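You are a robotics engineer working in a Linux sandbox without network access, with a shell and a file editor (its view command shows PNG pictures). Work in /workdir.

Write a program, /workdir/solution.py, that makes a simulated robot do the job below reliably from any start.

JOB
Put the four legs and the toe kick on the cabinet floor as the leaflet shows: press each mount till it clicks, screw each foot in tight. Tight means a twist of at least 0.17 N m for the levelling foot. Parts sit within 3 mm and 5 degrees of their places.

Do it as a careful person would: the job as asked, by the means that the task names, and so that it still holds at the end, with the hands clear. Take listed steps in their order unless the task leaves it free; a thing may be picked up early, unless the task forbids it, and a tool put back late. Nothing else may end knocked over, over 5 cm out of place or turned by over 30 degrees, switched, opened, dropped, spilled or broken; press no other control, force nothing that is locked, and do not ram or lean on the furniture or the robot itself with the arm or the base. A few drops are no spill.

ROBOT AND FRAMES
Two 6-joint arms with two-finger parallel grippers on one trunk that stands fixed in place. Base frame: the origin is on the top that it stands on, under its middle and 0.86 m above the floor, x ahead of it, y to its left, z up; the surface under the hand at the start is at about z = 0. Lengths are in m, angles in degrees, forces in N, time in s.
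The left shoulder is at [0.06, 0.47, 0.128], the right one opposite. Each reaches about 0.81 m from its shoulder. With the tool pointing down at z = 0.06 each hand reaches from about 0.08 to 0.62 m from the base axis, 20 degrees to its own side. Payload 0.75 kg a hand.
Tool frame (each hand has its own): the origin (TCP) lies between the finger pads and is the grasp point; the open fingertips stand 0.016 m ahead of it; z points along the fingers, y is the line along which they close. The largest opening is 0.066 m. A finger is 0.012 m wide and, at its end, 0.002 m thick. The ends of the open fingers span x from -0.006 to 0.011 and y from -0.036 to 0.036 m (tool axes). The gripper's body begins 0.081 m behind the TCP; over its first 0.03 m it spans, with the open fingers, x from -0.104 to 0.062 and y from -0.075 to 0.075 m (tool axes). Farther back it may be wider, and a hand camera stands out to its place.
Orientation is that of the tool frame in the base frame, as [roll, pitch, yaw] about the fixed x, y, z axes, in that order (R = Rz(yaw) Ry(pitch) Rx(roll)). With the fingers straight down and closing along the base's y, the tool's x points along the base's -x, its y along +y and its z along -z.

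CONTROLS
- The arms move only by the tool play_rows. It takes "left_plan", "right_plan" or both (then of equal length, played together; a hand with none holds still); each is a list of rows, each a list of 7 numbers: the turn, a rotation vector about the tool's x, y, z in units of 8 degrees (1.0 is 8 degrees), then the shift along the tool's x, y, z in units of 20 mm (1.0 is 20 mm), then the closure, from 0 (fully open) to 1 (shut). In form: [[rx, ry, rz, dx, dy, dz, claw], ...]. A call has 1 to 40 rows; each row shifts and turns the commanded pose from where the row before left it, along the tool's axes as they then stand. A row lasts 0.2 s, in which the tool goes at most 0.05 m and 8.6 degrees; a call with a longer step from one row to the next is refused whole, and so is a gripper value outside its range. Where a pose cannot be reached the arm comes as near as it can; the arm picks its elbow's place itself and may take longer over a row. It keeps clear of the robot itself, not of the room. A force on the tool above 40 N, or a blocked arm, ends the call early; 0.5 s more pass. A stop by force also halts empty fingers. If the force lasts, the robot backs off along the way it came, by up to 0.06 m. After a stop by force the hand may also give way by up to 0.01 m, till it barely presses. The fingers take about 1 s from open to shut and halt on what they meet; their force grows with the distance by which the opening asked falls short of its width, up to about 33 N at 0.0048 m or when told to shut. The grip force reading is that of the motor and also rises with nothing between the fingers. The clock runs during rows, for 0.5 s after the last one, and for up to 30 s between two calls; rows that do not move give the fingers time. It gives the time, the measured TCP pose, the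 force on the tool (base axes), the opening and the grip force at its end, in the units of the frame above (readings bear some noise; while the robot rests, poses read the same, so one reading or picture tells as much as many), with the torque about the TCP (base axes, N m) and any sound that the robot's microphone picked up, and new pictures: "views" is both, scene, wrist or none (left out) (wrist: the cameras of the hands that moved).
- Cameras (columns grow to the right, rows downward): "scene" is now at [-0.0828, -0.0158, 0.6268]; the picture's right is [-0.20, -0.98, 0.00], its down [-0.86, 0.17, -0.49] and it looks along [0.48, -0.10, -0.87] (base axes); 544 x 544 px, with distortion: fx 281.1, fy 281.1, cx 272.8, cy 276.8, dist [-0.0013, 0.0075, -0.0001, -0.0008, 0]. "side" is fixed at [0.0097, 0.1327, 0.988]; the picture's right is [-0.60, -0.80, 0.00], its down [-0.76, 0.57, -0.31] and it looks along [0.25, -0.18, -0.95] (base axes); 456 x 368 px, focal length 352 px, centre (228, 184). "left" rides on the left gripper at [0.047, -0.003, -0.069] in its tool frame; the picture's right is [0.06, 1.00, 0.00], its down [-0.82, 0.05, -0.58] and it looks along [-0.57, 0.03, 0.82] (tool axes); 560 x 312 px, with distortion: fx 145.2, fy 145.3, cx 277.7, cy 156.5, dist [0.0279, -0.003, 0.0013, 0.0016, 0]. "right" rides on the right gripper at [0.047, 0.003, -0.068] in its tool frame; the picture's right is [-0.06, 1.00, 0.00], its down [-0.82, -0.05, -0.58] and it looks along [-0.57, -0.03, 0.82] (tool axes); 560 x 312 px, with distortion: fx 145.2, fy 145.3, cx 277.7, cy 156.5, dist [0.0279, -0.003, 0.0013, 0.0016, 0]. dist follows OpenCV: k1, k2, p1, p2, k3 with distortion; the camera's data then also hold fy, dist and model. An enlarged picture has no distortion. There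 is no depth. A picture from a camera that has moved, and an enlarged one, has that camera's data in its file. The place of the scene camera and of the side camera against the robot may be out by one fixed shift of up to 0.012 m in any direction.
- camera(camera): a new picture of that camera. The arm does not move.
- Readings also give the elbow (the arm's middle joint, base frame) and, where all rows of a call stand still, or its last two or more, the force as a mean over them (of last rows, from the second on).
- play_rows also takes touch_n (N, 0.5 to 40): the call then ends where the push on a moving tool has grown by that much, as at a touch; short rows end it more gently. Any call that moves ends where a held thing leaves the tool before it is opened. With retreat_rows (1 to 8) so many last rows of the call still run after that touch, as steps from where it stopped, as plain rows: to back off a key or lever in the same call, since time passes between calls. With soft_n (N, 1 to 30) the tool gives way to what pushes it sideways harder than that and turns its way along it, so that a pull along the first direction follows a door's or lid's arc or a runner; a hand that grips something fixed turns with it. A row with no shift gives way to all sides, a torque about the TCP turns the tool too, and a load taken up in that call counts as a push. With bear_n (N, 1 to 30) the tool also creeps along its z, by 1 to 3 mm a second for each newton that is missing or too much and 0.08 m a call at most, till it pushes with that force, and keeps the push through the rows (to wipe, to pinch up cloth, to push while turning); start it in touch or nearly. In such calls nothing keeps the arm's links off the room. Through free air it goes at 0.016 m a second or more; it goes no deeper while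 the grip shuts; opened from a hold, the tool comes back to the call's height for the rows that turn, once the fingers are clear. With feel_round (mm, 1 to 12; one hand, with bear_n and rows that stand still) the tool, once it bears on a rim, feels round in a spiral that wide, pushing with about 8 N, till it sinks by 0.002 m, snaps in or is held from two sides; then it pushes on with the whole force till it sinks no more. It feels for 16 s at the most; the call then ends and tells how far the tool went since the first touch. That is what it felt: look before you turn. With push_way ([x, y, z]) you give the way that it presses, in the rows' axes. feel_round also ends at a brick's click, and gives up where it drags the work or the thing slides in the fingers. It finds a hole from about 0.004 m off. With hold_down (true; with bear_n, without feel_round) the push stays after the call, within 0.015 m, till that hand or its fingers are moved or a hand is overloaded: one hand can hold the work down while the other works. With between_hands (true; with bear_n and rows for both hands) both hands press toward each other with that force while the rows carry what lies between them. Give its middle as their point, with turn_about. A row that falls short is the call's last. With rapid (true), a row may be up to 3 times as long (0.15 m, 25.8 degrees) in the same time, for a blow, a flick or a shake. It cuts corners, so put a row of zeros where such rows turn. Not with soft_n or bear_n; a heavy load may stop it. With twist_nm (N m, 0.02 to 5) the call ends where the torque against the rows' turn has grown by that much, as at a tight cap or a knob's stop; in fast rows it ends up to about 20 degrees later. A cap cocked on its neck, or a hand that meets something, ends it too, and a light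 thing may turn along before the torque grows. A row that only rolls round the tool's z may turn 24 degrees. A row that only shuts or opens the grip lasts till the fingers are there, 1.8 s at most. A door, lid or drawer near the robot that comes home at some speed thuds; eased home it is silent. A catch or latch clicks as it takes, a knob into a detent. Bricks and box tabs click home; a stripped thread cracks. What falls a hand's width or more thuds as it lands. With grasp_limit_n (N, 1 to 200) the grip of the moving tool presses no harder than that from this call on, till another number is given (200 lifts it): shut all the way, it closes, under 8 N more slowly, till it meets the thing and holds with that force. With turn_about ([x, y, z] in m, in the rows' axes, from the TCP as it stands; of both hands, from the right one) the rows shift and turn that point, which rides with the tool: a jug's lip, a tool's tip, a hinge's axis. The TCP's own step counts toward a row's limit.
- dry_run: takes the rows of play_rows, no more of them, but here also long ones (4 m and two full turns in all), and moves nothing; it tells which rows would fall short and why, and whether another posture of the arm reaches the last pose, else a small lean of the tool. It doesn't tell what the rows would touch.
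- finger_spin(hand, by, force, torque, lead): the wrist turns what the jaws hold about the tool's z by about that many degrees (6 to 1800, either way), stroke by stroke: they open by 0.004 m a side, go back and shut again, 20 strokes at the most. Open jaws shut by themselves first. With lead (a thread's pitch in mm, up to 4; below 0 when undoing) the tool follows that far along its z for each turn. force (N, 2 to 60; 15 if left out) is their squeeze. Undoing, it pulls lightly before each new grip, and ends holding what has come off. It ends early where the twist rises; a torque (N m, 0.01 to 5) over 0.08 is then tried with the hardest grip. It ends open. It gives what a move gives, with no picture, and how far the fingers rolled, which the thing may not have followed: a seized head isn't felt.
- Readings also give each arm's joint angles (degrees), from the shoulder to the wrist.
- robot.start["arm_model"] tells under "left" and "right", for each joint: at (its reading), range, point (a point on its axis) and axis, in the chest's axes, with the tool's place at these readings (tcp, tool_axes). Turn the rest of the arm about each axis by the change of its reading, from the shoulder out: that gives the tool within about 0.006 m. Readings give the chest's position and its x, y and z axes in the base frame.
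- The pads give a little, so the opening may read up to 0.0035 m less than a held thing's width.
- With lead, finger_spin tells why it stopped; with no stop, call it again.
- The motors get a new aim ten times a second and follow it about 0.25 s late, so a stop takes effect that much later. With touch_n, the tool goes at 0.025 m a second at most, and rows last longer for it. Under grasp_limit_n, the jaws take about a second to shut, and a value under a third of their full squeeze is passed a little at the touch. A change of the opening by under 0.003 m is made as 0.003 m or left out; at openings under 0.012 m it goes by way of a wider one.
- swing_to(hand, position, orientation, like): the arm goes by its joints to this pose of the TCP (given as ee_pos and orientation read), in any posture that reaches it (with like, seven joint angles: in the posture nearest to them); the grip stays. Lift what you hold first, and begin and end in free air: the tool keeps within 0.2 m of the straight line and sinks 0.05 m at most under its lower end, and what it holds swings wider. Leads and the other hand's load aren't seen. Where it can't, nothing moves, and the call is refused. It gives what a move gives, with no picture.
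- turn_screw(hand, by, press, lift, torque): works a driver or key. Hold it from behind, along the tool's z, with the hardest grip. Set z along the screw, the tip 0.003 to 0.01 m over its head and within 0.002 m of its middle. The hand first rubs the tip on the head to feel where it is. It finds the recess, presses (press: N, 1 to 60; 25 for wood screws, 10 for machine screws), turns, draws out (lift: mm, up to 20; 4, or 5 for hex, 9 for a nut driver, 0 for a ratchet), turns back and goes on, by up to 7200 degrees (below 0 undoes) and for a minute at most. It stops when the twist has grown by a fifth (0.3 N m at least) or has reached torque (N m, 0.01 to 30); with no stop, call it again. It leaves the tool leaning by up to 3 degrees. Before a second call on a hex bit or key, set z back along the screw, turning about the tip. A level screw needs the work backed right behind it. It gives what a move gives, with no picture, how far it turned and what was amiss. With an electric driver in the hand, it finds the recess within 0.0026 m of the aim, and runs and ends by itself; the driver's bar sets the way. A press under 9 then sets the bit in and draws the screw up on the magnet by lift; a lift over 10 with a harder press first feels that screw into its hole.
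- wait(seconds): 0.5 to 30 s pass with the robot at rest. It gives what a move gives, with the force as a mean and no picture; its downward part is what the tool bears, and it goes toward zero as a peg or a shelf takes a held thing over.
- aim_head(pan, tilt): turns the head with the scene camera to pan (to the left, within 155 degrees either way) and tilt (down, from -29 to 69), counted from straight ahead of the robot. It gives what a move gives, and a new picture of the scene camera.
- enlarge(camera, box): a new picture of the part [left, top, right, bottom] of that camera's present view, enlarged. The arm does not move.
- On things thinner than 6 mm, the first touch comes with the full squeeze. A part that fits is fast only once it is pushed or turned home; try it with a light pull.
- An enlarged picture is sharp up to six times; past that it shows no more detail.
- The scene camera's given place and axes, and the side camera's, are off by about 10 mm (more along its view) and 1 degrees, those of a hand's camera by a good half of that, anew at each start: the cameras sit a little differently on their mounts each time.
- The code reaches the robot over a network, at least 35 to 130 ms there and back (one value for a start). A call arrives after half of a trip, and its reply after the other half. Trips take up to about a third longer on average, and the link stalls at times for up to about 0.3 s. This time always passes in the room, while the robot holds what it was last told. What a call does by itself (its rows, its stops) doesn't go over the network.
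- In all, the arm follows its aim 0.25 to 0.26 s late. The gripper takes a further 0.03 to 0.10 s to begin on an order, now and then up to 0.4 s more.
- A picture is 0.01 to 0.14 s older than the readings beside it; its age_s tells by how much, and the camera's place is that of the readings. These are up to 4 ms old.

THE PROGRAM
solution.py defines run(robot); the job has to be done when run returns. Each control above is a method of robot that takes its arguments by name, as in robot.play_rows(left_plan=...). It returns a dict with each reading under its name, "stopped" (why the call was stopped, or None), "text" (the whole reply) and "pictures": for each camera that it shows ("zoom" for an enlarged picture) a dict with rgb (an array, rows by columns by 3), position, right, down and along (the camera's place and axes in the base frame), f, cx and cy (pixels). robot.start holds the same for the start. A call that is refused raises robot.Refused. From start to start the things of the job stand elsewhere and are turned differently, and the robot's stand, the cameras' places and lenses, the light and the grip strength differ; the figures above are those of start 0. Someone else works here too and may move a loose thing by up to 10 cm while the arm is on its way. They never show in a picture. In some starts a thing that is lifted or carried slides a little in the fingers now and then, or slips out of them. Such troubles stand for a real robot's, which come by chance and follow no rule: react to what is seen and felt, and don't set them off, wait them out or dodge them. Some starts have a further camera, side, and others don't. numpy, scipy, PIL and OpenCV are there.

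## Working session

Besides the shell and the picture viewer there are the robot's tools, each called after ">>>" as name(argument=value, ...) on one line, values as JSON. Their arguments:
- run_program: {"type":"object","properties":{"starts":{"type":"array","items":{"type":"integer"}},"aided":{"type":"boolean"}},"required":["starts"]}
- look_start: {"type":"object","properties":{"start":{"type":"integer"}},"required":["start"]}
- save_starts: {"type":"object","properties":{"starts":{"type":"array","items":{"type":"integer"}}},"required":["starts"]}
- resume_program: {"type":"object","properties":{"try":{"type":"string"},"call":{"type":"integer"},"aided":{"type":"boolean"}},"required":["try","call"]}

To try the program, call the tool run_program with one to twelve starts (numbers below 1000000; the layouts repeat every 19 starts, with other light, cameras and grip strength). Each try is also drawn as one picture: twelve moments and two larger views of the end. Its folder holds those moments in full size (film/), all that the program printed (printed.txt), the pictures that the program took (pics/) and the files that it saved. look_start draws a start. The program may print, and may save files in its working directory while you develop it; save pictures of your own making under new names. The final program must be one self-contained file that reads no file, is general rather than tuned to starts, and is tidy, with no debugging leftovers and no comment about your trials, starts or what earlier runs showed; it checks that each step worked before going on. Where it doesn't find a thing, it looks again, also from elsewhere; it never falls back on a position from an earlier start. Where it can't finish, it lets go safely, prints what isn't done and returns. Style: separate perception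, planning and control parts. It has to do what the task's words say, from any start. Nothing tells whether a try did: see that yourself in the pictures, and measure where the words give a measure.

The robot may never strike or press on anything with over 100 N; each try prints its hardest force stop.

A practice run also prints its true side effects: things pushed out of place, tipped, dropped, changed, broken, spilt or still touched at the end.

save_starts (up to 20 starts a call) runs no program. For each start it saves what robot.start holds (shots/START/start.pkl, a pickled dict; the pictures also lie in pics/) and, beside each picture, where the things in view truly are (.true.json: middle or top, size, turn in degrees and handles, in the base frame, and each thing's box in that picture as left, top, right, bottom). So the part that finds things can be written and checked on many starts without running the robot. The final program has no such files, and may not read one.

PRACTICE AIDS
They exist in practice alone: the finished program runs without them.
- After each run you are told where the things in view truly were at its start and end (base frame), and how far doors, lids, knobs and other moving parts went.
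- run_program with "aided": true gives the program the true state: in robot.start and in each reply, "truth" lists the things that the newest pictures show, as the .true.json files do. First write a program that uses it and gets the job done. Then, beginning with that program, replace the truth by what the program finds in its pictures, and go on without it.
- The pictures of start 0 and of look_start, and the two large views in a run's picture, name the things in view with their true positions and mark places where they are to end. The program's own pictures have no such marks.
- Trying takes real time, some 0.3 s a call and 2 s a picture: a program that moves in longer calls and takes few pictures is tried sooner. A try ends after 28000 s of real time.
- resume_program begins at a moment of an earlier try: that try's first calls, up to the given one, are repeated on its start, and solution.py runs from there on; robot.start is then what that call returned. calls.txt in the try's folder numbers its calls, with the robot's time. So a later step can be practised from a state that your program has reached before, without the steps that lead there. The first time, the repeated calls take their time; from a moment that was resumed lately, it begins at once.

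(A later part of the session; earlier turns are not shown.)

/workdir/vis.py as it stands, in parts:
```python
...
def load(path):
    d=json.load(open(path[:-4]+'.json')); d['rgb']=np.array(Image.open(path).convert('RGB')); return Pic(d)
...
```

```bash
cd /workdir && cat solution.py && cat vis.py && cat cal1.py && cat cal2.py
```

```text
import sys; sys.path.insert(0,'/workdir')
from lib import *
def run(robot):
    log=[]; out=open('log.txt','w')
    H={h:Arm(robot,h) for h in SG}
    for h in H: H[h].jmove(PARK[h])
    r=robot.aim_head(pan=0,tilt=58); wide=r['pictures']['scene']; truth=r['truth']
    tiles=[robot.enlarge(camera='scene',box=[u,v,u+136,v+136])['pictures']['zoom'] for v in (150,280) for u in (8,138,268,398)]
    parts=[(t,zoom(robot,'scene',wide,t['centre'],46)) for t in truth if t['name'] in('leg mount','leg tube','levelling foot') and (t['tilt']>10 or np.random.rand()<.25)]
    c=np.array([t for t in truth if 'panel' in t['name']][0]['centre'])
    for h in H:
        a=H[h]
        for i,q in enumerate(calposes(h,c)):
            a.jmove(q,rest=1); log.append(dict(kind='hand',h=h,aim=a.aim,r={k:v for k,v in a.r.items() if k!='pictures'},pics=[robot.enlarge(camera=h,box=b)['pictures']['zoom'] for b in ([0,0,560,312],[130,0,430,167])]))
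            print(h,np.round(deg(a.aim-a.q),2),[k for k in a.r if 'reach' in k or 'clear' in k],file=out)
        q=calposes(h,c)[0]; a.jmove(q); T=fk(h,q); T[2,3]=.125; T[:2,3]=c[:2]+np.array([np.random.uniform(-.06,.02),-.09*SG[h]])
        a.jmove(ik(h,T),rest=1); st=[(a.aim,a.q,a.r['time'])]; rg=np.random.default_rng(int(abs(c[1])*1e4+c[0]*1e3)+SG[h]); k=rg.integers(3)
        if k==0: seq=[np.full(6,x) for x in [.1]*14+[-.1]*22+[.2]*10]
        elif k==1: seq=[rg.choice([-1,1],6)*rg.choice([.1,.2,.4,.8,1.2],6) for _ in range(45)]
        else: seq=[np.full(6,x) for x in [1.5,.2,.2,0,0,-1,-.3,-.3,-.3,0,.5,.5,.3,.3,0,0,-1.5,0,0,1.5,0,0,-.7,0,-.7,0,.7,0,.7,0]]
        for d in seq:
            q=a.aim+rad(d)*[1,-1,-1,1,1,1]
            if fk(h,q)[2,3]<.105: q=a.aim-rad(d)*[1,-1,-1,1,1,1]
            a.follow([q,q]); st.append((a.aim,a.q,a.r['time']))
        log.append(dict(kind='servo',h=h,k=k,st=st)); a.jmove(ik(h,T),rest=1)
        for cl in (0,.5,1):
            a.grip(cl); log.append(dict(kind='finger',h=h,r={k:v for k,v in a.r.items() if k!='pictures'},pics=[robot.enarge(camera=h,box=b)['pictures']['zoom'] if 0 else robot.enlarge(camera=h,box=b)['pictures']['zoom'] for b in ([190,100,370,200],)]))
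        if abs(c[1]-.06)<.002 and abs(c[0]-.283)<.002:
            a.grip(0)
            for cl,yaw,pitch,roll in [(0,0,0,0),(0,45,0,0),(0,90,0,0),(0,135,0,0),(0,180,0,0),(0,90,0,-35),(0,90,35,-20),(0,0,35,0),(1,0,35,0),(1,0,0,0),(1,90,0,0),(1,90,0,-35),(1,-60,0,0)]:
                G=down([c[0]-.06,c[1]-.03*SG[h],.16],yaw*SG[h],pitch,roll*SG[h]); q=ik(h,G)
                if q is None or abs(q[5])>3 or q[4]>2.15: continue
                a.claw=cl; a.jmove(q,rest=4); log.append(dict(kind='look',h=h,r={k:v for k,v in a.r.items() if k!='pictures'},pics=[zoom(robot,'scene',wide,(a.T@[0,0,z,1])[:3],w) for z,w in((-.03,46),(-.08,110))]))
        a.grip(0); a.jmove(calposes(h,c)[0]); a.jmove(PARK[h])
    pickle.dump(dict(log=log,start=robot.start,wide=wide,tiles=tiles,parts=parts,truth=truth),open('log.pkl','wb'))
import numpy as np, cv2, json
from PIL import Image
from lib import *
class Pic:
    def __init__(s,raw):
        s.rgb=np.asarray(raw['rgb']); s.img=cv2.GaussianBlur(s.rgb.astype(np.float32),(0,0),0.8)
        s.f=raw['f']; s.c=np.array([raw['cx']-0.5,raw['cy']-0.5])
        U,_,V=np.linalg.svd(np.column_stack([raw['right'],raw['down'],raw['along']]))
        s.pose=frame(U@V,raw['position']); s.h,s.w=s.rgb.shape[:2]
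    def proj(s,P):
        Q=(P-s.pose[:3,3])@s.pose[:3,:3]
        return s.c+s.f*Q[...,:2]/np.maximum(Q[...,2:],1e-3)
    def ray(s,uv):
        uv=np.asarray(uv,float); d=np.concatenate([(uv-s.c)/s.f,np.ones(uv.shape[:-1]+(1,))],-1)
        return d@s.pose[:3,:3].T
    def plane(s,uv,z):
        d=s.ray(uv); return s.pose[:3,3]+d*((z-s.pose[2,3])/d[...,2:])
    def sample(s,uv):
        m=uv.reshape(len(uv),-1,2).astype(np.float32)
        return cv2.remap(s.img,m,None,cv2.INTER_LINEAR,borderMode=cv2.BORDER_REPLICATE).reshape(uv.shape[:-1]+(3,))
def load(path):
    d=json.load(open(path[:-4]+'.json')); d['rgb']=np.array(Image.open(path).convert('RGB')); return Pic(d)
def app(T,P): return P@T[:3,:3].T+T[:3,3]
def ring(r,z,n,c=(0,0)):
    a=(np.arange(n)+.5)*2*np.pi/n
    return np.c_[c[0]+r*np.cos(a),c[1]+r*np.sin(a),np.full(n,z)],np.c_[-np.sin(a),np.cos(a),np.zeros(n)]
def seg(a,b,n):
    a=np.array(a,float);b=np.array(b,float);t=(np.arange(n)+.5)/n
    return a+t[:,None]*(b-a),np.tile((b-a)/np.linalg.norm(b-a),(n,1))
def search(pic,P,Tg,reach,pol=None):
    uv=pic.proj(P); t=pic.proj(P+1e-4*Tg)-uv; t/=np.linalg.norm(t,axis=1,keepdims=True)+1e-12; n=np.c_[t[:,1],-t[:,0]]
    k=np.arange(-reach-2,reach+3)
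    pts=uv[:,None,None]+k[None,:,None,None]*n[:,None,None]+np.array([-1.,0,1])[None,None,:,None]*t[:,None,None]
    pr=pic.sample(pts).mean(2); g3=(pr[:,2:]-pr[:,:-2])/2; g=np.linalg.norm(g3,axis=2)
    if pol is not None: g=np.where(g3.sum(2)*pol[:,None]<0,0,g)
    a,b,c=g[:,:-2],g[:,1:-1],g[:,2:]; pk=(b>=a)&(b>c)
    off=k[2:-2]+0.5*(a-c)/np.minimum(a-2*b+c,-1e-6)
    sc=np.where(pk,np.sqrt(b)*np.exp(-.5*(off/(0.8*reach+.5))**2),0); j=sc.argmax(1); i=np.arange(len(P))
    ok=(uv[:,0]>3)&(uv[:,0]<pic.w-4)&(uv[:,1]>3)&(uv[:,1]<pic.h-4)&(sc[i,j]>0)
    return uv+n*np.where(ok,off[i,j],0)[:,None],n,np.where(ok,b[i,j],0)
def draw(pic,Ps,out=None,scale=2,colors=((255,0,0),(0,255,0),(0,255,255),(255,255,0)),gain=1):
    im=cv2.resize(np.clip(pic.rgb.astype(np.float32)*gain,0,255).astype(np.uint8),None,fx=scale,fy=scale,interpolation=cv2.INTER_CUBIC)
    for k,P in enumerate(Ps):
        for u,v in (pic.proj(P) if P.shape[1]==3 else P):
            if abs(u)<5000 and abs(v)<5000: cv2.circle(im,(int(round((u+.5)*scale-.5)),int(round((v+.5)*scale-.5))),1,colors[k%len(colors)],-1)
    if out: Image.fromarray(im).save(out)
    return im
import pickle,sys
from vis import *
from scipy.optimize import least_squares
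G0=dict(L=.14,W=.12,hx=.1,hy1=.045,hy2=-.08,hr=.008,b1=.094,b2=.110)
def outline(eye,G,n=30):
    P=[];T=[];pol=[];ids=[]
    def add(pt,po,i): P.append(pt[0]);T.append(pt[1]);pol.append(np.full(len(pt[0]),po));ids.append(np.full(len(pt[0]),i))
    C=np.array([[G['L'],G['W']],[-G['L'],G['W']],[-G['L'],-G['W']],[G['L'],-G['W']]])
    for i in range(4):
        a,b=C[i],C[(i+1)%4]; out=np.array([b[1]-a[1],a[0]-b[0]]); z=0
        add(seg([*a,z],[*b,z],n),-1 if (i%2 or (eye[:2]-a)@out<0) else 0,i)
    add(seg([.135,G['b2'],0],[-.135,G['b2'],0],n),1,8); add(seg([-.135,G['b1'],0],[.135,G['b1'],0],n),1,9)
    for k,(x,y) in enumerate([(1,'hy1'),(-1,'hy1'),(1,'hy2'),(-1,'hy2')]): add(ring(G['hr'],0,16,(x*G['hx'],G[y])),1,10+k)
    return map(np.concatenate,(P,T,pol,ids))
def twist(T,d): return frame(rot(d[3:])@T[:3,:3],T[:3,3]+d[:3])
def fitcam(pics,Tp,G,reaches,cam):
    for R in reaches:
        obs=[]
        for p in pics:
            p.pose=cam; P,Tg,pol,ids=outline(app(inv(Tp),cam[:3,3]),G); W=app(Tp,P); 
            r=max(2,int(R*p.f/150)) if R>2 else R
            uv,n,g=search(p,W,Tg@Tp[:3,:3].T,r,-pol); ok=(g>5)&(pol!=0)
            obs.append((p,W[ok],uv[ok],n[ok],r,ids[ok],ok))
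        def res(d):
            out=[]
            for p,W,uv,n,r,_,_ in obs:
                p.pose=twist(cam,d); out.append(((p.proj(W)-uv)*n).sum(1)/(0.15*r))
            return np.concatenate(out+[d[:3]/.02,d[3:]/.1])
        s=least_squares(res,np.zeros(6),loss='cauchy',x_scale=[.001]*3+[.01]*3); cam=twist(cam,s.x)
    for p in pics: p.pose=cam
    return cam,obs,s
if __name__=='__main__':
  for st in (0,4,11):
    D=pickle.load(open(f'runs/005_start{st}/log.pkl','rb')); t=[t for t in D['start']['truth'] if 'panel' in t['name']][0]
    Tp=frame(Rz(rad(t['yaw'])),t['centre'][:2]+[.032]); out=[]; corr={}
    for i,e in enumerate(D['log']):
        if e['kind']=='finger': continue
        pics=[Pic(x) for x in e['pics']] if 'pics' in e else [Pic(e['pic'])]; nom=pics[0].pose; h=e.get('h','s'); best=None
        for c in [corr.get(h,np.eye(4))]+[frame(rot(np.random.randn(3)*.04)) for _ in range(3)]:
            cam,obs,s=fitcam(pics,Tp,G0,(14,8,4,2,2) if h!='s' else (6,3,2,2,2),nom@c)
            good=(abs(s.fun[:-6])<2).sum()
            if best is None or good>best[0]: best=(good,cam,obs,s)
            if good>(240 if h!='s' else 180): break
        good,cam,obs,s=best
        for p in pics: p.pose=cam
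        d=inv(nom)@cam
        if good>200: corr[h]=d
        print(st,i,h,good,np.round((cam[:3,3]-nom[:3,3])*1000,1),np.round(deg(rotvec(cam[:3,:3]@nom[:3,:3].T)),2),np.round(np.median(abs(s.fun[:-6]))*.3,2))
        out.append(dict(i=i,h=h,good=good,cam=cam,nom=nom,r=e.get('r'),cmd=e.get('cmd'),prev=e.get('prev'),Tp=Tp,obs=[(p.f,p.c,W,uv,n,ids,ok) for p,W,uv,n,r,ids,ok in obs]))
        if i==5: draw(pics[1],[obs[1][1],obs[1][2]],'view/a.png')
    pickle.dump(out,open(f'cal_{st}.pkl','wb'))
import pickle,sys
from vis import *
from scipy.optimize import least_squares
from cal1 import twist
np.set_printoptions(suppress=True,precision=2,linewidth=200)
for st in (0,4,11):
    D=pickle.load(open(f'cal_{st}.pkl','rb'))
    for h in SG:
        E=[e for e in D if e['h']==h and e['good']>230]
        Ts=[rpose(e['r'],h) for e in E]; Q=[ik(h,T) for T in Ts]
        X0=[inv(T)@e['nom'] for T,e in zip(Ts,E)]
        print(st,h,len(E),'mount nominal',X0[0][:3,3]*1000,'spread',np.std([x[:3,3] for x in X0],0)*1000,deg(np.std([rotvec(inv(X0[0])@x) for x in X0],0)))
        def feats(q):
            a=np.sin(q[1]+.196);b=np.sin(q[1]+q[2]); T,fr=fk(h,q,True); J=jac(h,q)
            return J[2]
        def res(x,mode):
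            out=[]
            for e,q,X in zip(E,Q,X0):
                dq=x[:6].copy()
                if mode>=1: dq=dq+x[18:24]*feats(q)
                if mode>=2: dq=dq+x[24:30]*np.sign(q-ik(h,e['prev']))
                T=fk(h,q+dq); B=frame(rot(x[15:18]*[0,0,0]),x[12:15])
                C=B@T@twist(X,x[6:12]); out.append(np.r_[(C[:3,3]-e['cam'][:3,3])*1000,deg(rotvec(C[:3,:3]@e['cam'][:3,:3].T))*3])
            return np.r_[np.concatenate(out),x[:6]/.05*.3,x[6:9]/.005*.3,x[9:12]/.01*.3,x[12:18]/.002*.3,x[18:24]/.1*.3,x[24:30]/.01*.3]
        for mode in (0,1,2):
            s=least_squares(res,np.zeros(30),args=(mode,),loss='soft_l1',f_scale=.3); r=s.fun[:len(E)*6].reshape(-1,6)
            print('  ',mode,'rms',np.sqrt((r**2).mean(0))/[1,1,1,3,3,3],'off',deg(s.x[:6]),'X',s.x[6:9]*1000,deg(s.x[9:12]),'B',s.x[12:15]*1000, 'c',deg(s.x[18:24]) if mode else '', deg(s.x[24:30]) if mode>1 else '')
```

View /workdir/start0/pics/000_scene.png

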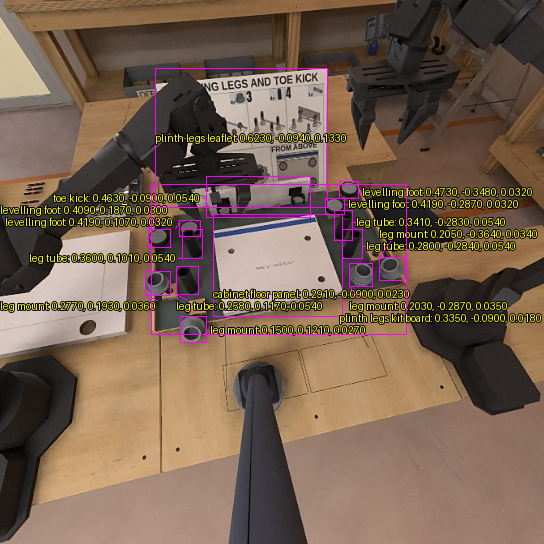

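>>> run_program(starts=[11,12,14,15,16,17,18], aided=true)

```text
start 11: the program ran to its end; ended at 186 s after 170 calls; force stops 0; side effects: none; picture: runs/008_start11/film.png
truly, at the start (base frame, m): cabinet floor panel middle [0.291, 0.06, 0.023], turned -90.0 degrees; leg tube middle [0.297, 0.234, 0.054], turned -9.0 degrees; leg tube middle [0.364, -0.138, 0.054], turned -1.0 degrees; leg tube middle [0.342, 0.32, 0.054], turned -77.0 degrees; leg tube middle [0.402, -0.204, 0.054], turned -52.0 degrees; toe kick middle [0.462, 0.06, 0.054], turned -90.0 degrees; leg mount middle [0.171, 0.257, 0.034], turned -13.0 degrees; levelling foot middle [0.419, 0.257, 0.032], turned -90.0 degrees; leg mount middle [0.203, -0.137, 0.035], turned -90.0 degrees; levelling foot middle [0.419, -0.137, 0.032], turned -90.0 degrees; leg mount middle [0.257, 0.318, 0.035], turned -90.0 degrees; levelling foot middle [0.473, 0.318, 0.032], turned -90.0 degrees; leg mount middle [0.191, -0.257, 0.024], turned -153.0 degrees; levelling foot middle [0.473, -0.198, 0.032], turned -90.0 degrees; plinth legs kit board middle [0.335, 0.06, 0.018], turned -90.0 degrees; plinth legs leaflet middle [0.621, 0.054, 0.133], turned -90.0 degrees
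truly, at the end (base frame, m): cabinet floor panel middle [0.291, 0.06, 0.023], turned -90.0 degrees; leg tube middle [0.297, 0.234, 0.054], turned -9.0 degrees; leg tube middle [0.364, -0.138, 0.054], turned -1.0 degrees; leg tube middle [0.342, 0.32, 0.054], turned -77.0 degrees; leg tube middle [0.402, -0.204, 0.054], turned -52.0 degrees; toe kick middle [0.462, 0.06, 0.054], turned -90.0 degrees; leg mount middle [0.171, 0.257, 0.034], turned -13.0 degrees; levelling foot middle [0.419, 0.257, 0.032], turned -90.0 degrees; leg mount middle [0.203, -0.137, 0.035], turned -90.0 degrees; levelling foot middle [0.419, -0.137, 0.032], turned -90.0 degrees; leg mount middle [0.257, 0.318, 0.035], turned -90.0 degrees; levelling foot middle [0.473, 0.318, 0.032], turned -90.0 degrees; leg mount middle [0.191, -0.257, 0.024], turned -153.0 degrees; levelling foot middle [0.473, -0.198, 0.032], turned -90.0 degrees; bored cabinet door middle [0.325, 0.65, 0.01], turned -90.0 degrees; cup hinge middle [0.57, 0.435, 0.022], turned -94.0 degrees

start 12: the program ran to its end; ended at 184 s after 173 calls; force stops 0; side effects: none; picture: runs/008_start12/film.png
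truly, at the start (base frame, m): cabinet floor panel middle [0.287, 0.014, 0.023], turned -91.0 degrees; leg tube middle [0.485, 0.195, 0.054], turned 31.0 degrees; leg tube middle [0.232, -0.18, 0.054], turned 44.0 degrees; leg tube middle [0.35, 0.263, 0.054], turned -147.0 degrees; leg tube middle [0.496, -0.184, 0.054], turned 99.0 degrees; toe kick middle [0.458, 0.012, 0.054], turned -91.0 degrees; leg mount middle [0.146, 0.26, 0.02], turned -117.0 degrees; levelling foot middle [0.417, 0.21, 0.032], turned -91.0 degrees; leg mount middle [0.161, -0.236, 0.034], turned 94.0 degrees; levelling foot middle [0.412, -0.184, 0.032], turned -91.0 degrees; leg mount middle [0.279, 0.221, 0.034], turned -24.0 degrees; levelling foot middle [0.472, 0.27, 0.032], turned -91.0 degrees; leg mount middle [0.25, -0.243, 0.035], turned -91.0 degrees; levelling foot middle [0.512, -0.252, 0.022], turned -87.0 degrees; plinth legs kit board middle [0.331, 0.014, 0.018], turned -91.0 degrees; plinth legs leaflet middle [0.633, 0.04, 0.133], turned -91.0 degrees
truly, at the end (base frame, m): cabinet floor panel middle [0.287, 0.014, 0.023], turned -91.0 degrees; leg tube middle [0.485, 0.195, 0.054], turned 31.0 degrees; leg tube middle [0.232, -0.18, 0.054], turned 44.0 degrees; leg tube middle [0.35, 0.263, 0.054], turned -147.0 degrees; leg tube middle [0.496, -0.184, 0.054], turned 99.0 degrees; toe kick middle [0.458, 0.012, 0.054], turned -91.0 degrees; leg mount middle [0.146, 0.26, 0.02], turned -117.0 degrees; levelling foot middle [0.417, 0.21, 0.032], turned -91.0 degrees; leg mount middle [0.161, -0.236, 0.034], turned 94.0 degrees; levelling foot middle [0.412, -0.184, 0.032], turned -91.0 degrees; leg mount middle [0.279, 0.221, 0.034], turned -24.0 degrees; levelling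 foot middle [0.472, 0.27, 0.032], turned -91.0 degrees; leg mount middle [0.25, -0.243, 0.035], turned -91.0 degrees; levelling foot middle [0.512, -0.252, 0.022], turned -87.0 degrees; bored cabinet door middle [0.325, 0.6, 0.01], turned -90.0 degrees; cup hinge middle [0.567, 0.458, 0.022], turned -92.0 degrees

start 14: the program ran to its end; ended at 189 s after 170 calls; force stops 0; side effects: none; picture: runs/008_start14/film.png
truly, at the start (base frame, m): cabinet floor panel middle [0.295, 0.009, 0.023], turned -90.0 degrees; leg tube middle [0.355, 0.209, 0.054], turned 173.0 degrees; leg tube middle [0.347, -0.264, 0.054], turned 147.0 degrees; leg tube middle [0.355, 0.282, 0.054], turned -138.0 degrees; leg tube middle [0.407, -0.249, 0.054], turned -160.0 degrees; toe kick middle [0.467, 0.007, 0.054], turned -90.0 degrees; leg mount middle [0.155, 0.236, 0.026], turned 137.0 degrees; levelling foot middle [0.425, 0.205, 0.032], turned -90.0 degrees; leg mount middle [0.206, -0.188, 0.035], turned -90.0 degrees; levelling foot middle [0.422, -0.189, 0.032], turned -90.0 degrees; leg mount middle [0.263, 0.267, 0.035], turned -90.0 degrees; levelling foot middle [0.479, 0.265, 0.032], turned -90.0 degrees; leg mount middle [0.302, -0.19, 0.034], turned -135.0 degrees; levelling foot middle [0.503, -0.265, 0.031], turned 95.0 degrees; plinth legs kit board middle [0.339, 0.008, 0.018], turned -90.0 degrees; plinth legs leaflet middle [0.635, 0.01, 0.133], turned -90.0 degrees
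truly, at the end (base frame, m): cabinet floor panel middle [0.295, 0.009, 0.023], turned -90.0 degrees; leg tube middle [0.355, 0.209, 0.054], turned 173.0 degrees; leg tube middle [0.347, -0.264, 0.054], turned 147.0 degrees; leg tube middle [0.355, 0.282, 0.054], turned -138.0 degrees; leg tube middle [0.407, -0.249, 0.054], turned -160.0 degrees; toe kick middle [0.467, 0.007, 0.054], turned -90.0 degrees; leg mount middle [0.155, 0.236, 0.026], turned 137.0 degrees; levelling foot middle [0.425, 0.205, 0.032], turned -90.0 degrees; leg mount middle [0.206, -0.188, 0.035], turned -90.0 degrees; levelling foot middle [0.422, -0.189, 0.032], turned -90.0 degrees; leg mount middle [0.263, 0.267, 0.035], turned -90.0 degrees; levelling foot middle [0.479, 0.265, 0.032], turned -90.0 degrees; leg mount middle [0.302, -0.19, 0.034], turned -135.0 degrees; levelling foot middle [0.503, -0.265, 0.031], turned 95.0 degrees; bored cabinet door middle [0.325, 0.6, 0.01], turned -90.0 degrees; cup hinge middle [0.567, 0.458, 0.022], turned -92.0 degrees

start 15: the program ran to its end; ended at 162 s after 154 calls; force stops 0; side effects: none; picture: runs/008_start15/film.png
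truly, at the start (base frame, m): cabinet floor panel middle [0.291, -0.04, 0.023], turned -90.0 degrees; leg tube middle [0.287, 0.152, 0.054], turned 133.0 degrees; leg tube middle [0.486, -0.239, 0.054], turned -74.0 degrees; leg tube middle [0.365, 0.218, 0.054], turned -90.0 degrees; leg tube middle [0.318, -0.313, 0.054], turned -117.0 degrees; toe kick middle [0.462, -0.04, 0.054], turned -90.0 degrees; leg mount middle [0.146, 0.192, 0.02], turned -155.0 degrees; levelling foot middle [0.419, 0.157, 0.032], turned -90.0 degrees; leg mount middle [0.18, -0.281, 0.034], turned -178.0 degrees; levelling foot middle [0.419, -0.237, 0.032], turned -90.0 degrees; leg mount middle [0.276, 0.295, 0.02], turned -69.0 degrees; levelling foot middle [0.519, 0.215, 0.023], turned 145.0 degrees; leg mount middle [0.257, -0.298, 0.035], turned -90.0 degrees; levelling foot middle [0.491, -0.324, 0.033], turned -30.0 degrees; plinth legs kit board middle [0.335, -0.04, 0.018], turned -90.0 degrees; plinth legs leaflet middle [0.635, -0.04, 0.133], turned -90.0 degrees
truly, at the end (base frame, m): cabinet floor panel middle [0.291, -0.04, 0.023], turned -90.0 degrees; leg tube middle [0.287, 0.152, 0.054], turned 133.0 degrees; leg tube middle [0.486, -0.239, 0.054], turned -74.0 degrees; leg tube middle [0.365, 0.218, 0.054], turned -90.0 degrees; leg tube middle [0.318, -0.313, 0.054], turned -117.0 degrees; toe kick middle [0.462, -0.04, 0.054], turned -90.0 degrees; leg mount middle [0.146, 0.192, 0.02], turned -155.0 degrees; levelling foot middle [0.419, 0.157, 0.032], turned -90.0 degrees; leg mount middle [0.18, -0.281, 0.034], turned -178.0 degrees; levelling foot middle [0.419, -0.237, 0.032], turned -90.0 degrees; leg mount middle [0.276, 0.295, 0.02], turned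 -69.0 degrees; levelling foot middle [0.519, 0.215, 0.023], turned 145.0 degrees; leg mount middle [0.257, -0.298, 0.035], turned -90.0 degrees; levelling foot middle [0.491, -0.324, 0.033], turned -30.0 degrees; bored cabinet door middle [0.325, 0.55, 0.01], turned -90.0 degrees; cup hinge middle [0.567, 0.408, 0.022], turned -92.0 degrees

start 16: the program ran to its end; ended at 164 s after 155 calls; force stops 0; side effects: none; picture: runs/008_start16/film.png
truly, at the start (base frame, m): cabinet floor panel middle [0.323, 0.039, 0.023], turned -91.0 degrees; leg tube middle [0.513, 0.246, 0.054], turned -102.0 degrees; leg tube middle [0.375, -0.141, 0.054], turned -123.0 degrees; leg tube middle [0.201, 0.236, 0.054], turned 160.0 degrees; leg tube middle [0.408, -0.216, 0.054], turned -169.0 degrees; toe kick middle [0.495, 0.037, 0.054], turned -91.0 degrees; leg mount middle [0.274, 0.263, 0.035], turned 147.0 degrees; levelling foot middle [0.454, 0.234, 0.032], turned -91.0 degrees; leg mount middle [0.232, -0.156, 0.035], turned -91.0 degrees; levelling foot middle [0.448, -0.16, 0.032], turned -91.0 degrees; leg mount middle [0.22, 0.36, 0.024], turned -172.0 degrees; levelling foot middle [0.466, 0.309, 0.03], turned -85.0 degrees; leg mount middle [0.329, -0.22, 0.034], turned 99.0 degrees; levelling foot middle [0.515, -0.189, 0.031], turned 2.0 degrees; plinth legs kit board middle [0.367, 0.039, 0.018], turned -91.0 degrees; plinth legs leaflet middle [0.668, 0.08, 0.133], turned -87.0 degrees
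truly, at the end (base frame, m): cabinet floor panel middle [0.323, 0.039, 0.023], turned -91.0 degrees; leg tube middle [0.513, 0.246, 0.054], turned -102.0 degrees; leg tube middle [0.375, -0.141, 0.054], turned -123.0 degrees; leg tube middle [0.201, 0.236, 0.054], turned 160.0 degrees; leg tube middle [0.408, -0.216, 0.054], turned -169.0 degrees; toe kick middle [0.495, 0.037, 0.054], turned -91.0 degrees; leg mount middle [0.274, 0.263, 0.035], turned 147.0 degrees; levelling foot middle [0.454, 0.234, 0.032], turned -91.0 degrees; leg mount middle [0.232, -0.156, 0.035], turned -91.0 degrees; levelling foot middle [0.448, -0.16, 0.032], turned -91.0 degrees; leg mount middle [0.22, 0.36, 0.024], turned -172.0 degrees; levelling foot middle [0.466, 0.309, 0.03], turned -85.0 degrees; leg mount middle [0.329, -0.22, 0.034], turned 99.0 degrees; levelling foot middle [0.515, -0.189, 0.031], turned 2.0 degrees; bored cabinet door middle [0.375, 0.65, 0.01], turned -90.0 degrees

start 17: the program ran to its end; ended at 186 s after 172 calls; force stops 0; side effects: none; picture: runs/008_start17/film.png
truly, at the start (base frame, m): cabinet floor panel middle [0.341, -0.09, 0.023], turned -90.0 degrees; leg tube middle [0.349, 0.096, 0.054], turned 56.0 degrees; leg tube middle [0.396, -0.291, 0.054], turned 105.0 degrees; leg tube middle [0.529, 0.117, 0.054], turned 114.0 degrees; leg tube middle [0.415, -0.348, 0.054], turned -90.0 degrees; toe kick middle [0.512, -0.09, 0.054], turned -90.0 degrees; leg mount middle [0.253, 0.107, 0.035], turned -90.0 degrees; levelling foot middle [0.469, 0.107, 0.032], turned -90.0 degrees; leg mount middle [0.2, -0.296, 0.027], turned 44.0 degrees; levelling foot middle [0.469, -0.287, 0.032], turned -90.0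 degrees; leg mount middle [0.321, 0.193, 0.036], turned -173.0 degrees; levelling foot middle [0.48, 0.19, 0.03], turned -84.0 degrees; leg mount middle [0.32, -0.319, 0.034], turned 67.0 degrees; levelling foot middle [0.552, -0.354, 0.031], turned 128.0 degrees; plinth legs kit board middle [0.385, -0.09, 0.018], turned -90.0 degrees; plinth legs leaflet middle [0.671, -0.075, 0.133], turned -90.0 degrees
truly, at the end (base frame, m): cabinet floor panel middle [0.341, -0.09, 0.023], turned -90.0 degrees; leg tube middle [0.349, 0.096, 0.054], turned 56.0 degrees; leg tube middle [0.396, -0.291, 0.054], turned 105.0 degrees; leg tube middle [0.529, 0.117, 0.054], turned 114.0 degrees; leg tube middle [0.415, -0.348, 0.054], turned -90.0 degrees; toe kick middle [0.512, -0.09, 0.054], turned -90.0 degrees; leg mount middle [0.253, 0.107, 0.035], turned -90.0 degrees; levelling foot middle [0.469, 0.107, 0.032], turned -90.0 degrees; leg mount middle [0.2, -0.296, 0.027], turned 44.0 degrees; levelling foot middle [0.469, -0.287, 0.032], turned -90.0 degrees; leg mount middle [0.321, 0.193, 0.036], turned -173.0 degrees; levelling foot middle [0.48, 0.19, 0.03], turned -84.0 degrees; leg mount middle [0.32, -0.319, 0.034], turned 67.0 degrees; levelling foot middle [0.552, -0.354, 0.031], turned 128.0 degrees; bored cabinet door middle [0.375, 0.5, 0.01], turned -90.0 degrees

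start 18: the program ran to its end; ended at 182 s after 170 calls; force stops 0; side effects: none; picture: runs/008_start18/film.png
truly, at the start (base frame, m): cabinet floor panel middle [0.338, 0.07, 0.023], turned -89.0 degrees; leg tube middle [0.348, 0.297, 0.054], turned 174.0 degrees; leg tube middle [0.361, -0.127, 0.054], turned -89.0 degrees; leg tube middle [0.398, 0.337, 0.054], turned 86.0 degrees; leg tube middle [0.385, -0.178, 0.054], turned 123.0 degrees; toe kick middle [0.51, 0.073, 0.054], turned -89.0 degrees; leg mount middle [0.247, 0.265, 0.035], turned -89.0 degrees; levelling foot middle [0.463, 0.269, 0.032], turned -89.0 degrees; leg mount middle [0.183, -0.118, 0.025], turned 50.0 degrees; levelling foot middle [0.538, -0.114, 0.03], turned 101.0 degrees; leg mount middle [0.267, 0.349, 0.036], turned -97.0 degrees; levelling foot middle [0.512, 0.357, 0.033], turned -81.0 degrees; leg mount middle [0.308, -0.189, 0.035], turned -89.0 degrees; levelling foot middle [0.524, -0.185, 0.032], turned -89.0 degrees; plinth legs kit board middle [0.382, 0.071, 0.018], turned -89.0 degrees; cup hinge middle [0.62, 0.435, 0.022], turned -95.0 degrees
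truly, at the end (base frame, m): cabinet floor panel middle [0.338, 0.07, 0.023], turned -89.0 degrees; leg tube middle [0.348, 0.297, 0.054], turned 174.0 degrees; leg tube middle [0.361, -0.127, 0.054], turned -89.0 degrees; leg tube middle [0.398, 0.337, 0.054], turned 86.0 degrees; leg tube middle [0.385, -0.178, 0.054], turned 123.0 degrees; toe kick middle [0.51, 0.073, 0.054], turned -89.0 degrees; leg mount middle [0.247, 0.265, 0.035], turned -89.0 degrees; levelling foot middle [0.463, 0.269, 0.032], turned -89.0 degrees; leg mount middle [0.183, -0.118, 0.025], turned 50.0 degrees; levelling foot middle [0.538, -0.114, 0.03], turned 101.0 degrees; leg mount middle [0.267, 0.349, 0.036], turned -97.0 degrees; levelling foot middle [0.512, 0.357, 0.033], turned -81.0 degrees; leg mount middle [0.308, -0.189, 0.035], turned -89.0 degrees; levelling foot middle [0.524, -0.185, 0.032], turned -89.0 degrees; bored cabinet door middle [0.375, 0.65, 0.01], turned -90.0 degrees
```

```bash
cd /workdir && cat srv.py; cat > srv2.py <<'E'
import pickle,glob
from lib import *
np.set_printoptions(suppress=True,precision=2,linewidth=220)
from PIL import Image, ImageDraw
S=[]
for f in sorted(glob.glob('runs/00[78]_start*/log.pkl')):
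    D=pickle.load(open(f,'rb'))
    for e in D['log']:
        if e['kind']=='servo': S.append((f,e['h'],e['k'],deg(np.array([s[0] for s in e['st']])),deg(np.array([s[1] for s in e['st']])),np.array([s[2] for s in e['st']])))
pickle.dump(S,open('servo.pkl','wb'))
print([(s[0][5:15],s[1],s[2]) for s in S])
try:
    import matplotlib; print('mpl')
except Exception as e: print(e)
for k in (0,2):
    s=[s for s in S if s[2]==k][0]
    print(s[:3]); 
    for a,q,t in zip(s[3],s[4],s[5]): print(a-s[3][0],q-s[4][0],a-q)
E
python srv2.py
```

```text
import pickle
from lib import *
np.set_printoptions(suppress=True,precision=2,linewidth=200)
for st in (0,4,11):
  D=pickle.load(open(f'runs/005_start{st}/log.pkl','rb'))
  for h in SG:
    R=[]
    for e in D['log']:
        if e['kind']=='hand' and e['h']==h:
            T=rpose(e['r'],h); q=ik(h,T); qc=ik(h,e['cmd'])
            if abs(qc-q).max()>.1:
                if st==4 and len(R)>0 and R[-1] is not None: print([ (k,v) for k,v in e['r'].items() if not k.startswith(('left_','right_','chest','head','truth','text'))]); R.append(None)
                continue
            pre=frame(e['cmd'][:3,:3]@rot(.1*rotvec(e['cmd'][:3,:3].T@e['prev'][:3,:3])),e['cmd'][:3,3]*.9+.1*e['prev'][:3,3])
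            dq=qc-ik(h,pre); tau=jac(h,q).T@np.r_[e['r'][h+'_ft_force'],e['r'][h+'_wrist_torque']]
            R.append((q,qc-q,dq,tau))
    R=[r for r in R if r is not None]
    q,d,dq,tau=[np.array(x) for x in zip(*R)]
    print(st,h)
    for j in range(6):
        g={0:[],1:[np.sin(q[:,1]+.196),np.sin(q[:,1]+q[:,2])],2:[np.sin(q[:,1]+q[:,2])],3:[],4:[np.sin(q[:,1]+q[:,2]+q[:,4])],5:[]}[j]
        A=np.column_stack([tau[:,j],np.ones(len(q))]+g); x=np.linalg.lstsq(A,deg(d[:,j]),rcond=None)[0]
        ok=abs(dq[:,j])>rad(.4); B=np.column_stack([np.sign(dq[:,j]),np.ones(len(q))]+g)[ok]; y=np.linalg.lstsq(B,deg(d[ok,j]),rcond=None)[0]
        print('  j',j+1,'vs tau',x,'rms %.2f'%np.std(A@x-deg(d[:,j])),'| vs sign',y,'rms %.2f'%np.std(B@y-deg(d[ok,j])),'| tau*sign %.2f +- %.2f'%((tau[ok,j]*np.sign(dq[ok,j])).mean(),(tau[ok,j]*np.sign(dq[ok,j])).std()))
[('007_start0', 'left', np.int64(1)), ('007_start0', 'right', np.int64(0)), ('007_start1', 'left', np.int64(0)), ('007_start1', 'right', np.int64(0)), ('007_start2', 'left', np.int64(0)), ('007_start2', 'right', np.int64(1)), ('007_start3', 'left', np.int64(0)), ('007_start3', 'right', np.int64(1)), ('007_start4', 'left', np.int64(1)), ('007_start4', 'right', np.int64(2)), ('007_start5', 'left', np.int64(1)), ('007_start5', 'right', np.int64(2)), ('007_start6', 'left', np.int64(2)), ('007_start6', 'right', np.int64(2)), ('007_start7', 'left', np.int64(2)), ('007_start7', 'right', np.int64(1)), ('007_start8', 'left', np.int64(1)), ('007_start8', 'right', np.int64(1)), ('008_start1', 'left', np.int64(0)), ('008_start1', 'right', np.int64(1)), ('008_start1', 'left', np.int64(0)), ('008_start1', 'right', np.int64(0)), ('008_start1', 'left', np.int64(0)), ('008_start1', 'right', np.int64(1)), ('008_start1', 'left', np.int64(2)),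 ('008_start1', 'right', np.int64(1)), ('008_start1', 'left', np.int64(0)), ('008_start1', 'right', np.int64(2)), ('008_start1', 'left', np.int64(0)), ('008_start1', 'right', np.int64(1)), ('008_start1', 'left', np.int64(1)), ('008_start1', 'right', np.int64(1))]
No module named 'matplotlib'
('runs/007_start0/log.pkl', 'right', np.int64(0))
[0. 0. 0. 0. 0. 0.] [0. 0. 0. 0. 0. 0.] [-0.14 -1.01  0.96  0.08 -0.53 -0.19]
[ 0.1 -0.1 -0.1  0.1  0.1  0.1] [-0.   -0.05  0.12 -0.   -0.07 -0.  ] [-0.04 -1.07  0.74  0.18 -0.36 -0.09]
[ 0.2 -0.2 -0.2  0.2  0.2  0.2] [-0.   -0.27  0.1   0.02 -0.13 -0.01] [ 0.06 -0.94  0.66  0.25 -0.21  0.01]
[ 0.3 -0.3 -0.3  0.3  0.3  0.3] [ 0.03 -0.48  0.18  0.03 -0.1   0.02] [ 0.12 -0.83  0.48  0.34 -0.14  0.08]
[ 0.4 -0.4 -0.4  0.4  0.4  0.4] [ 0.08 -0.5   0.21  0.02 -0.    0.08] [ 0.17 -0.91  0.35  0.45 -0.13  0.13]
[ 0.5 -0.5 -0.5  0.5  0.5  0.5] [ 0.19 -0.67  0.21  0.04 -0.04  0.18] [ 0.17 -0.85  0.25  0.54  0.01  0.13]
[ 0.6 -0.6 -0.6  0.6  0.6  0.6] [ 0.36 -0.77  0.16  0.35  0.24  0.34] [ 0.1  -0.84  0.2   0.33 -0.17  0.06]
[ 0.7 -0.7 -0.7  0.7  0.7  0.7] [ 0.38 -0.86  0.17  0.36  0.22  0.46] [ 0.18 -0.85  0.09  0.42 -0.05  0.05]
[ 0.8 -0.8 -0.8  0.8  0.8  0.8] [ 0.41 -0.95  0.23  0.35  0.34  0.5 ] [ 0.25 -0.86 -0.08  0.53 -0.07  0.11]
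[ 0.9 -0.9 -0.9  0.9  0.9  0.9] [ 0.53 -1.2   0.27  0.48  0.16  0.67] [ 0.23 -0.71 -0.21  0.5   0.2   0.04]
[ 1. -1. -1.  1.  1.  1.] [ 0.74 -1.2   0.21  0.48  0.22  0.88] [ 0.12 -0.81 -0.25  0.6   0.24 -0.07]
[ 1.1 -1.1 -1.1  1.1  1.1  1.1] [ 0.92 -1.28  0.23  0.47  0.38  1.07] [ 0.04 -0.83 -0.37  0.71  0.18 -0.16]
[ 1.2 -1.2 -1.2  1.2  1.2  1.2] [ 0.95 -1.4   0.14  0.69  0.51  1.12] [ 0.11 -0.81 -0.38  0.59  0.16 -0.12]
[ 1.3 -1.3 -1.3  1.3  1.3  1.3] [ 1.14 -1.62  0.17  0.69  0.6   1.22] [ 0.01 -0.69 -0.51  0.69  0.17 -0.11]
[ 1.4 -1.4 -1.4  1.4  1.4  1.4] [ 1.18 -1.64  0.13  0.91  0.56  1.29] [ 0.07 -0.77 -0.57  0.57  0.3  -0.08]
[ 1.3 -1.3 -1.3  1.3  1.3  1.3] [ 1.21 -1.73  0.07  0.91  0.62  1.32] [-0.05 -0.58 -0.41  0.47  0.15 -0.21]
[ 1.2 -1.2 -1.2  1.2  1.2  1.2] [ 1.22 -1.79  0.1   0.92  0.55  1.32] [-0.16 -0.42 -0.34  0.36  0.12 -0.32]
[ 1.1 -1.1 -1.1  1.1  1.1  1.1] [ 1.21 -1.81  0.1   0.92  0.46  1.31] [-0.25 -0.3  -0.25  0.26  0.1  -0.4 ]
[ 1. -1. -1.  1.  1.  1.] [ 1.04 -1.8   0.07  0.93  0.38  1.03] [-0.18 -0.21 -0.11  0.14  0.08 -0.23]
[ 0.9 -0.9 -0.9  0.9  0.9  0.9] [ 1.07 -1.79  0.12  0.73  0.21  1.13] [-0.31 -0.12 -0.06  0.25  0.15 -0.42]
[ 0.8 -0.8 -0.8  0.8  0.8  0.8] [ 1.08 -1.82  0.16  0.62  0.2   1.08] [-0.42  0.01 -0.01  0.25  0.06 -0.47]
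[ 0.7 -0.7 -0.7  0.7  0.7  0.7] [ 0.87 -1.8   0.11  0.62  0.33  0.96] [-0.31  0.09  0.15  0.16 -0.16 -0.46]
[ 0.6 -0.6 -0.6  0.6  0.6  0.6] [ 0.64 -1.78  0.15  0.64  0.07  0.73] [-0.18  0.17  0.2   0.04 -0.   -0.33]
[ 0.5 -0.5 -0.5  0.5  0.5  0.5] [ 0.58 -1.78  0.13  0.33 -0.03  0.57] [-0.22  0.27  0.33  0.24 -0.01 -0.26]
[ 0.4 -0.4 -0.4  0.4  0.4  0.4] [ 0.55 -1.63  0.23  0.32 -0.07  0.54] [-0.29  0.22  0.33  0.16 -0.06 -0.34]
[ 0.3 -0.3 -0.3  0.3  0.3  0.3] [ 0.37 -1.55  0.21  0.32 -0.14  0.46] [-0.21  0.24  0.45  0.05 -0.1  -0.36]
[ 0.2 -0.2 -0.2  0.2  0.2  0.2] [ 0.34 -1.35  0.26  0.   -0.31  0.44] [-0.28  0.14  0.49  0.28 -0.02 -0.44]
[ 0.1 -0.1 -0.1  0.1  0.1  0.1] [ 0.34 -1.29  0.32 -0.01 -0.34  0.45] [-0.38  0.18  0.53  0.18 -0.1  -0.54]
[ 0.  0.  0. -0.  0.  0.] [ 0.17 -1.23  0.51 -0.   -0.59  0.27] [-0.31  0.22  0.44  0.08  0.05 -0.47]
[-0.1  0.1  0.1 -0.1 -0.1 -0.1] [ 0.05 -1.13  0.62 -0.33 -0.61  0.17] [-0.3   0.22  0.44  0.31 -0.03 -0.47]
[-0.2  0.2  0.2 -0.2 -0.2 -0.2] [-0.06 -1.13  0.69 -0.34 -0.69  0.16] [-0.28  0.32  0.47  0.21 -0.05 -0.55]
[-0.3  0.3  0.3 -0.3 -0.3 -0.3] [-0.27 -0.77  0.8  -0.37 -0.67 -0.24] [-0.17  0.06  0.45  0.15 -0.16 -0.25]
[-0.4  0.4  0.4 -0.4 -0.4 -0.4] [-0.28 -0.79  0.88 -0.37 -0.82 -0.25] [-0.26  0.18  0.48  0.04 -0.12 -0.34]
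[-0.5  0.5  0.5 -0.5 -0.5 -0.5] [-0.26 -0.56  0.87 -0.7  -0.87 -0.21] [-0.38  0.05  0.58  0.28 -0.16 -0.48]
[-0.6  0.6  0.6 -0.6 -0.6 -0.6] [-0.38 -0.43  0.91 -0.7  -1.04 -0.33] [-0.37  0.02  0.65  0.18 -0.09 -0.47]
[-0.7  0.7  0.7 -0.7 -0.7 -0.7] [-0.54 -0.41  1.2  -0.72 -1.15 -0.39] [-0.3   0.1   0.46  0.1  -0.09 -0.51]
[-0.8  0.8  0.8 -0.8 -0.8 -0.8] [-0.76 -0.33  1.54 -0.96 -1.4  -0.61] [-0.19  0.12  0.21  0.23  0.07 -0.38]
[-0.6  0.6  0.6 -0.6 -0.6 -0.6] [-0.77 -0.3   1.53 -0.87 -1.21 -0.66] [ 0.03 -0.11  0.03  0.35  0.07 -0.13]
[-0.4  0.4  0.4 -0.4 -0.4 -0.4] [-0.76 -0.32  1.6  -0.9  -0.95 -0.65] [ 0.22 -0.29 -0.24  0.57  0.02  0.05]
[-0.2  0.2  0.2 -0.2 -0.2 -0.2] [-0.64 -0.38  1.6  -0.48 -0.77 -0.57] [ 0.3  -0.43 -0.44  0.36  0.03  0.18]
[ 0.  0. -0. -0.  0.  0.] [-0.46 -0.3   1.47 -0.26 -0.68 -0.47] [ 0.32 -0.71 -0.51  0.34  0.15  0.27]
[ 0.2 -0.2 -0.2  0.2  0.2  0.2] [-0.08 -0.41  1.33 -0.26 -0.44 -0.09] [ 0.13 -0.8  -0.58  0.53  0.11  0.09]
[ 0.4 -0.4 -0.4  0.4  0.4  0.4] [ 0.16 -0.64  1.14  0.29 -0.17  0.07] [ 0.09 -0.77 -0.58  0.18  0.03  0.14]
[ 0.6 -0.6 -0.6  0.6  0.6  0.6] [ 0.29 -0.73  0.92  0.3   0.03  0.09] [ 0.17 -0.88 -0.56  0.38  0.03  0.32]
[ 0.8 -0.8 -0.8  0.8  0.8  0.8] [ 0.56 -0.9   0.64  0.31  0.48  0.46] [ 0.1  -0.92 -0.48  0.57 -0.22  0.15]
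[ 1. -1. -1.  1.  1.  1.] [ 0.77 -1.26  0.35  0.76  0.67  1.02] [ 0.09 -0.75 -0.39  0.31 -0.2  -0.21]
[ 1.2 -1.2 -1.2  1.2  1.2  1.2] [ 0.96 -1.37  0.34  0.76  0.78  1.12] [ 0.09 -0.84 -0.58  0.51 -0.12 -0.11]
('runs/007_start4/log.pkl', 'right', np.int64(2))
[0. 0. 0. 0. 0. 0.] [0. 0. 0. 0. 0. 0.] [-0.35 -0.94  0.68  0.28 -0.36 -0.13]
[ 1.5 -1.5 -1.5  1.5  1.5  1.5] [ 1.15 -1.55 -0.58  1.24  1.43  1.19] [-0.   -0.89 -0.24  0.54 -0.3   0.18]
[ 1.7 -1.7 -1.7  1.7  1.7  1.7] [ 1.19 -1.89 -0.59  1.44  1.17  1.68] [ 0.16 -0.75 -0.43  0.54  0.16 -0.11]
[ 1.9 -1.9 -1.9  1.9  1.9  1.9] [ 1.55 -1.93 -0.92  1.53  1.53  2.03] [-0.   -0.91 -0.3   0.65  0.   -0.26]
[ 1.9 -1.9 -1.9  1.9  1.9  1.9] [ 1.54 -2.01 -0.88  1.94  1.57  1.94] [ 0.01 -0.84 -0.34  0.24 -0.03 -0.17]
[ 1.9 -1.9 -1.9  1.9  1.9  1.9] [ 1.53 -1.99 -0.96  1.94  1.63  1.93] [ 0.01 -0.85 -0.26  0.24 -0.09 -0.16]
[ 0.9 -0.9 -0.9  0.9  0.9  0.9] [ 0.73 -1.97 -0.85  1.15  0.92  0.88] [-0.19  0.12  0.63  0.03 -0.39 -0.11]
[ 0.6 -0.6 -0.6  0.6  0.6  0.6] [ 0.42 -1.97 -0.29  0.96  0.38  0.6 ] [-0.17  0.43  0.37 -0.08 -0.14 -0.13]
[ 0.3 -0.3 -0.3  0.3  0.3  0.3] [ 0.14 -1.53 -0.21  0.65  0.26  0.39] [-0.19  0.29  0.59 -0.07 -0.32 -0.22]
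[ 0.  0. -0.  0.  0.  0.] [ 0.03 -1.3   0.15 -0.17 -0.15  0.28] [-0.39  0.36  0.53  0.45 -0.21 -0.41]
[ 0.  0. -0.  0.  0.  0.] [ 0.02 -1.31  0.26 -0.17 -0.25  0.26] [-0.37  0.37  0.42  0.45 -0.11 -0.39]
[ 0.5 -0.5 -0.5  0.5  0.5  0.5] [ 0.02 -1.34  0.3   0.43  0.15  0.32] [ 0.13 -0.1  -0.12  0.34 -0.01  0.05]
[ 1. -1. -1.  1.  1.  1.] [ 0.44 -1.28 -0.2   0.83  0.89  0.55] [ 0.21 -0.66 -0.12  0.44 -0.26  0.32]
[ 1.3 -1.3 -1.3  1.3  1.3  1.3] [ 0.68 -1.31 -0.58  1.24  1.21  0.71] [ 0.27 -0.93 -0.04  0.33 -0.27  0.46]
[ 1.6 -1.6 -1.6  1.6  1.6  1.6] [ 1.05 -1.57 -0.76  1.24  1.44  1.09] [ 0.19 -0.97 -0.16  0.64 -0.2   0.38]
[ 1.6 -1.6 -1.6  1.6  1.6  1.6] [ 1.02 -1.61 -0.75  1.34  1.37  1.04] [ 0.23 -0.93 -0.17  0.53 -0.14  0.43]
[ 1.6 -1.6 -1.6  1.6  1.6  1.6] [ 1.04 -1.61 -0.79  1.34  1.41  1.05] [ 0.21 -0.93 -0.13  0.53 -0.18  0.42]
[ 0.1 -0.1 -0.1  0.1  0.1  0.1] [-0.07 -1.51  0.11  0.35 -0.09  0.25] [-0.19  0.47  0.47  0.03 -0.17 -0.28]
[ 0.1 -0.1 -0.1  0.1  0.1  0.1] [-0.07 -1.52  0.17  0.35 -0.15  0.25] [-0.18  0.48  0.41  0.03 -0.11 -0.28]
[ 0.1 -0.1 -0.1  0.1  0.1  0.1] [-0.08 -1.52  0.22  0.35 -0.19  0.24] [-0.17  0.48  0.36  0.03 -0.07 -0.27]
[ 1.6 -1.6 -1.6  1.6  1.6  1.6] [ 1.2  -1.87 -0.14  1.24  1.01  1.23] [ 0.05 -0.67 -0.78  0.64  0.22  0.24]
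[ 1.6 -1.6 -1.6  1.6  1.6  1.6] [ 1.21 -1.92 -0.15  1.24  0.97  1.24] [ 0.04 -0.62 -0.77  0.64  0.27  0.23]
[ 1.6 -1.6 -1.6  1.6  1.6  1.6] [ 1.19 -1.92 -0.24  1.24  1.07  1.22] [ 0.06 -0.62 -0.68  0.64  0.17  0.25]
[ 0.9 -0.9 -0.9  0.9  0.9  0.9] [ 0.72 -1.97 -0.17  1.05  0.65  0.78] [-0.17  0.13 -0.05  0.13 -0.11 -0.01]
[ 0.9 -0.9 -0.9  0.9  0.9  0.9] [ 0.72 -1.97 -0.17  1.05  0.65  0.78] [-0.17  0.13 -0.05  0.13 -0.11 -0.01]
[ 0.2 -0.2 -0.2  0.2  0.2  0.2] [-0.03 -1.76  0.19  0.56 -0.21  0.14] [-0.13  0.62  0.29 -0.08  0.05 -0.07]
[ 0.2 -0.2 -0.2  0.2  0.2  0.2] [-0.04 -1.72  0.18  0.56 -0.15  0.13] [-0.11  0.58  0.3  -0.08 -0.01 -0.06]
[ 0.9 -0.9 -0.9  0.9  0.9  0.9] [ 0.28 -1.75  0.1   0.84  0.76  0.39] [ 0.27 -0.09 -0.32  0.34 -0.22  0.38]
[ 0.9 -0.9 -0.9  0.9  0.9  0.9] [ 0.3  -1.73  0.05  0.84  0.79  0.42] [ 0.24 -0.12 -0.27  0.34 -0.25  0.35]
[ 1.6 -1.6 -1.6  1.6  1.6  1.6] [ 1.07 -1.71 -0.82  1.34  1.54  0.99] [ 0.18 -0.83 -0.1   0.53 -0.3   0.48]
[ 1.6 -1.6 -1.6  1.6  1.6  1.6] [ 1.08 -1.76 -0.81  1.34  1.48  1.  ] [ 0.16 -0.78 -0.11  0.53 -0.24  0.47]
```

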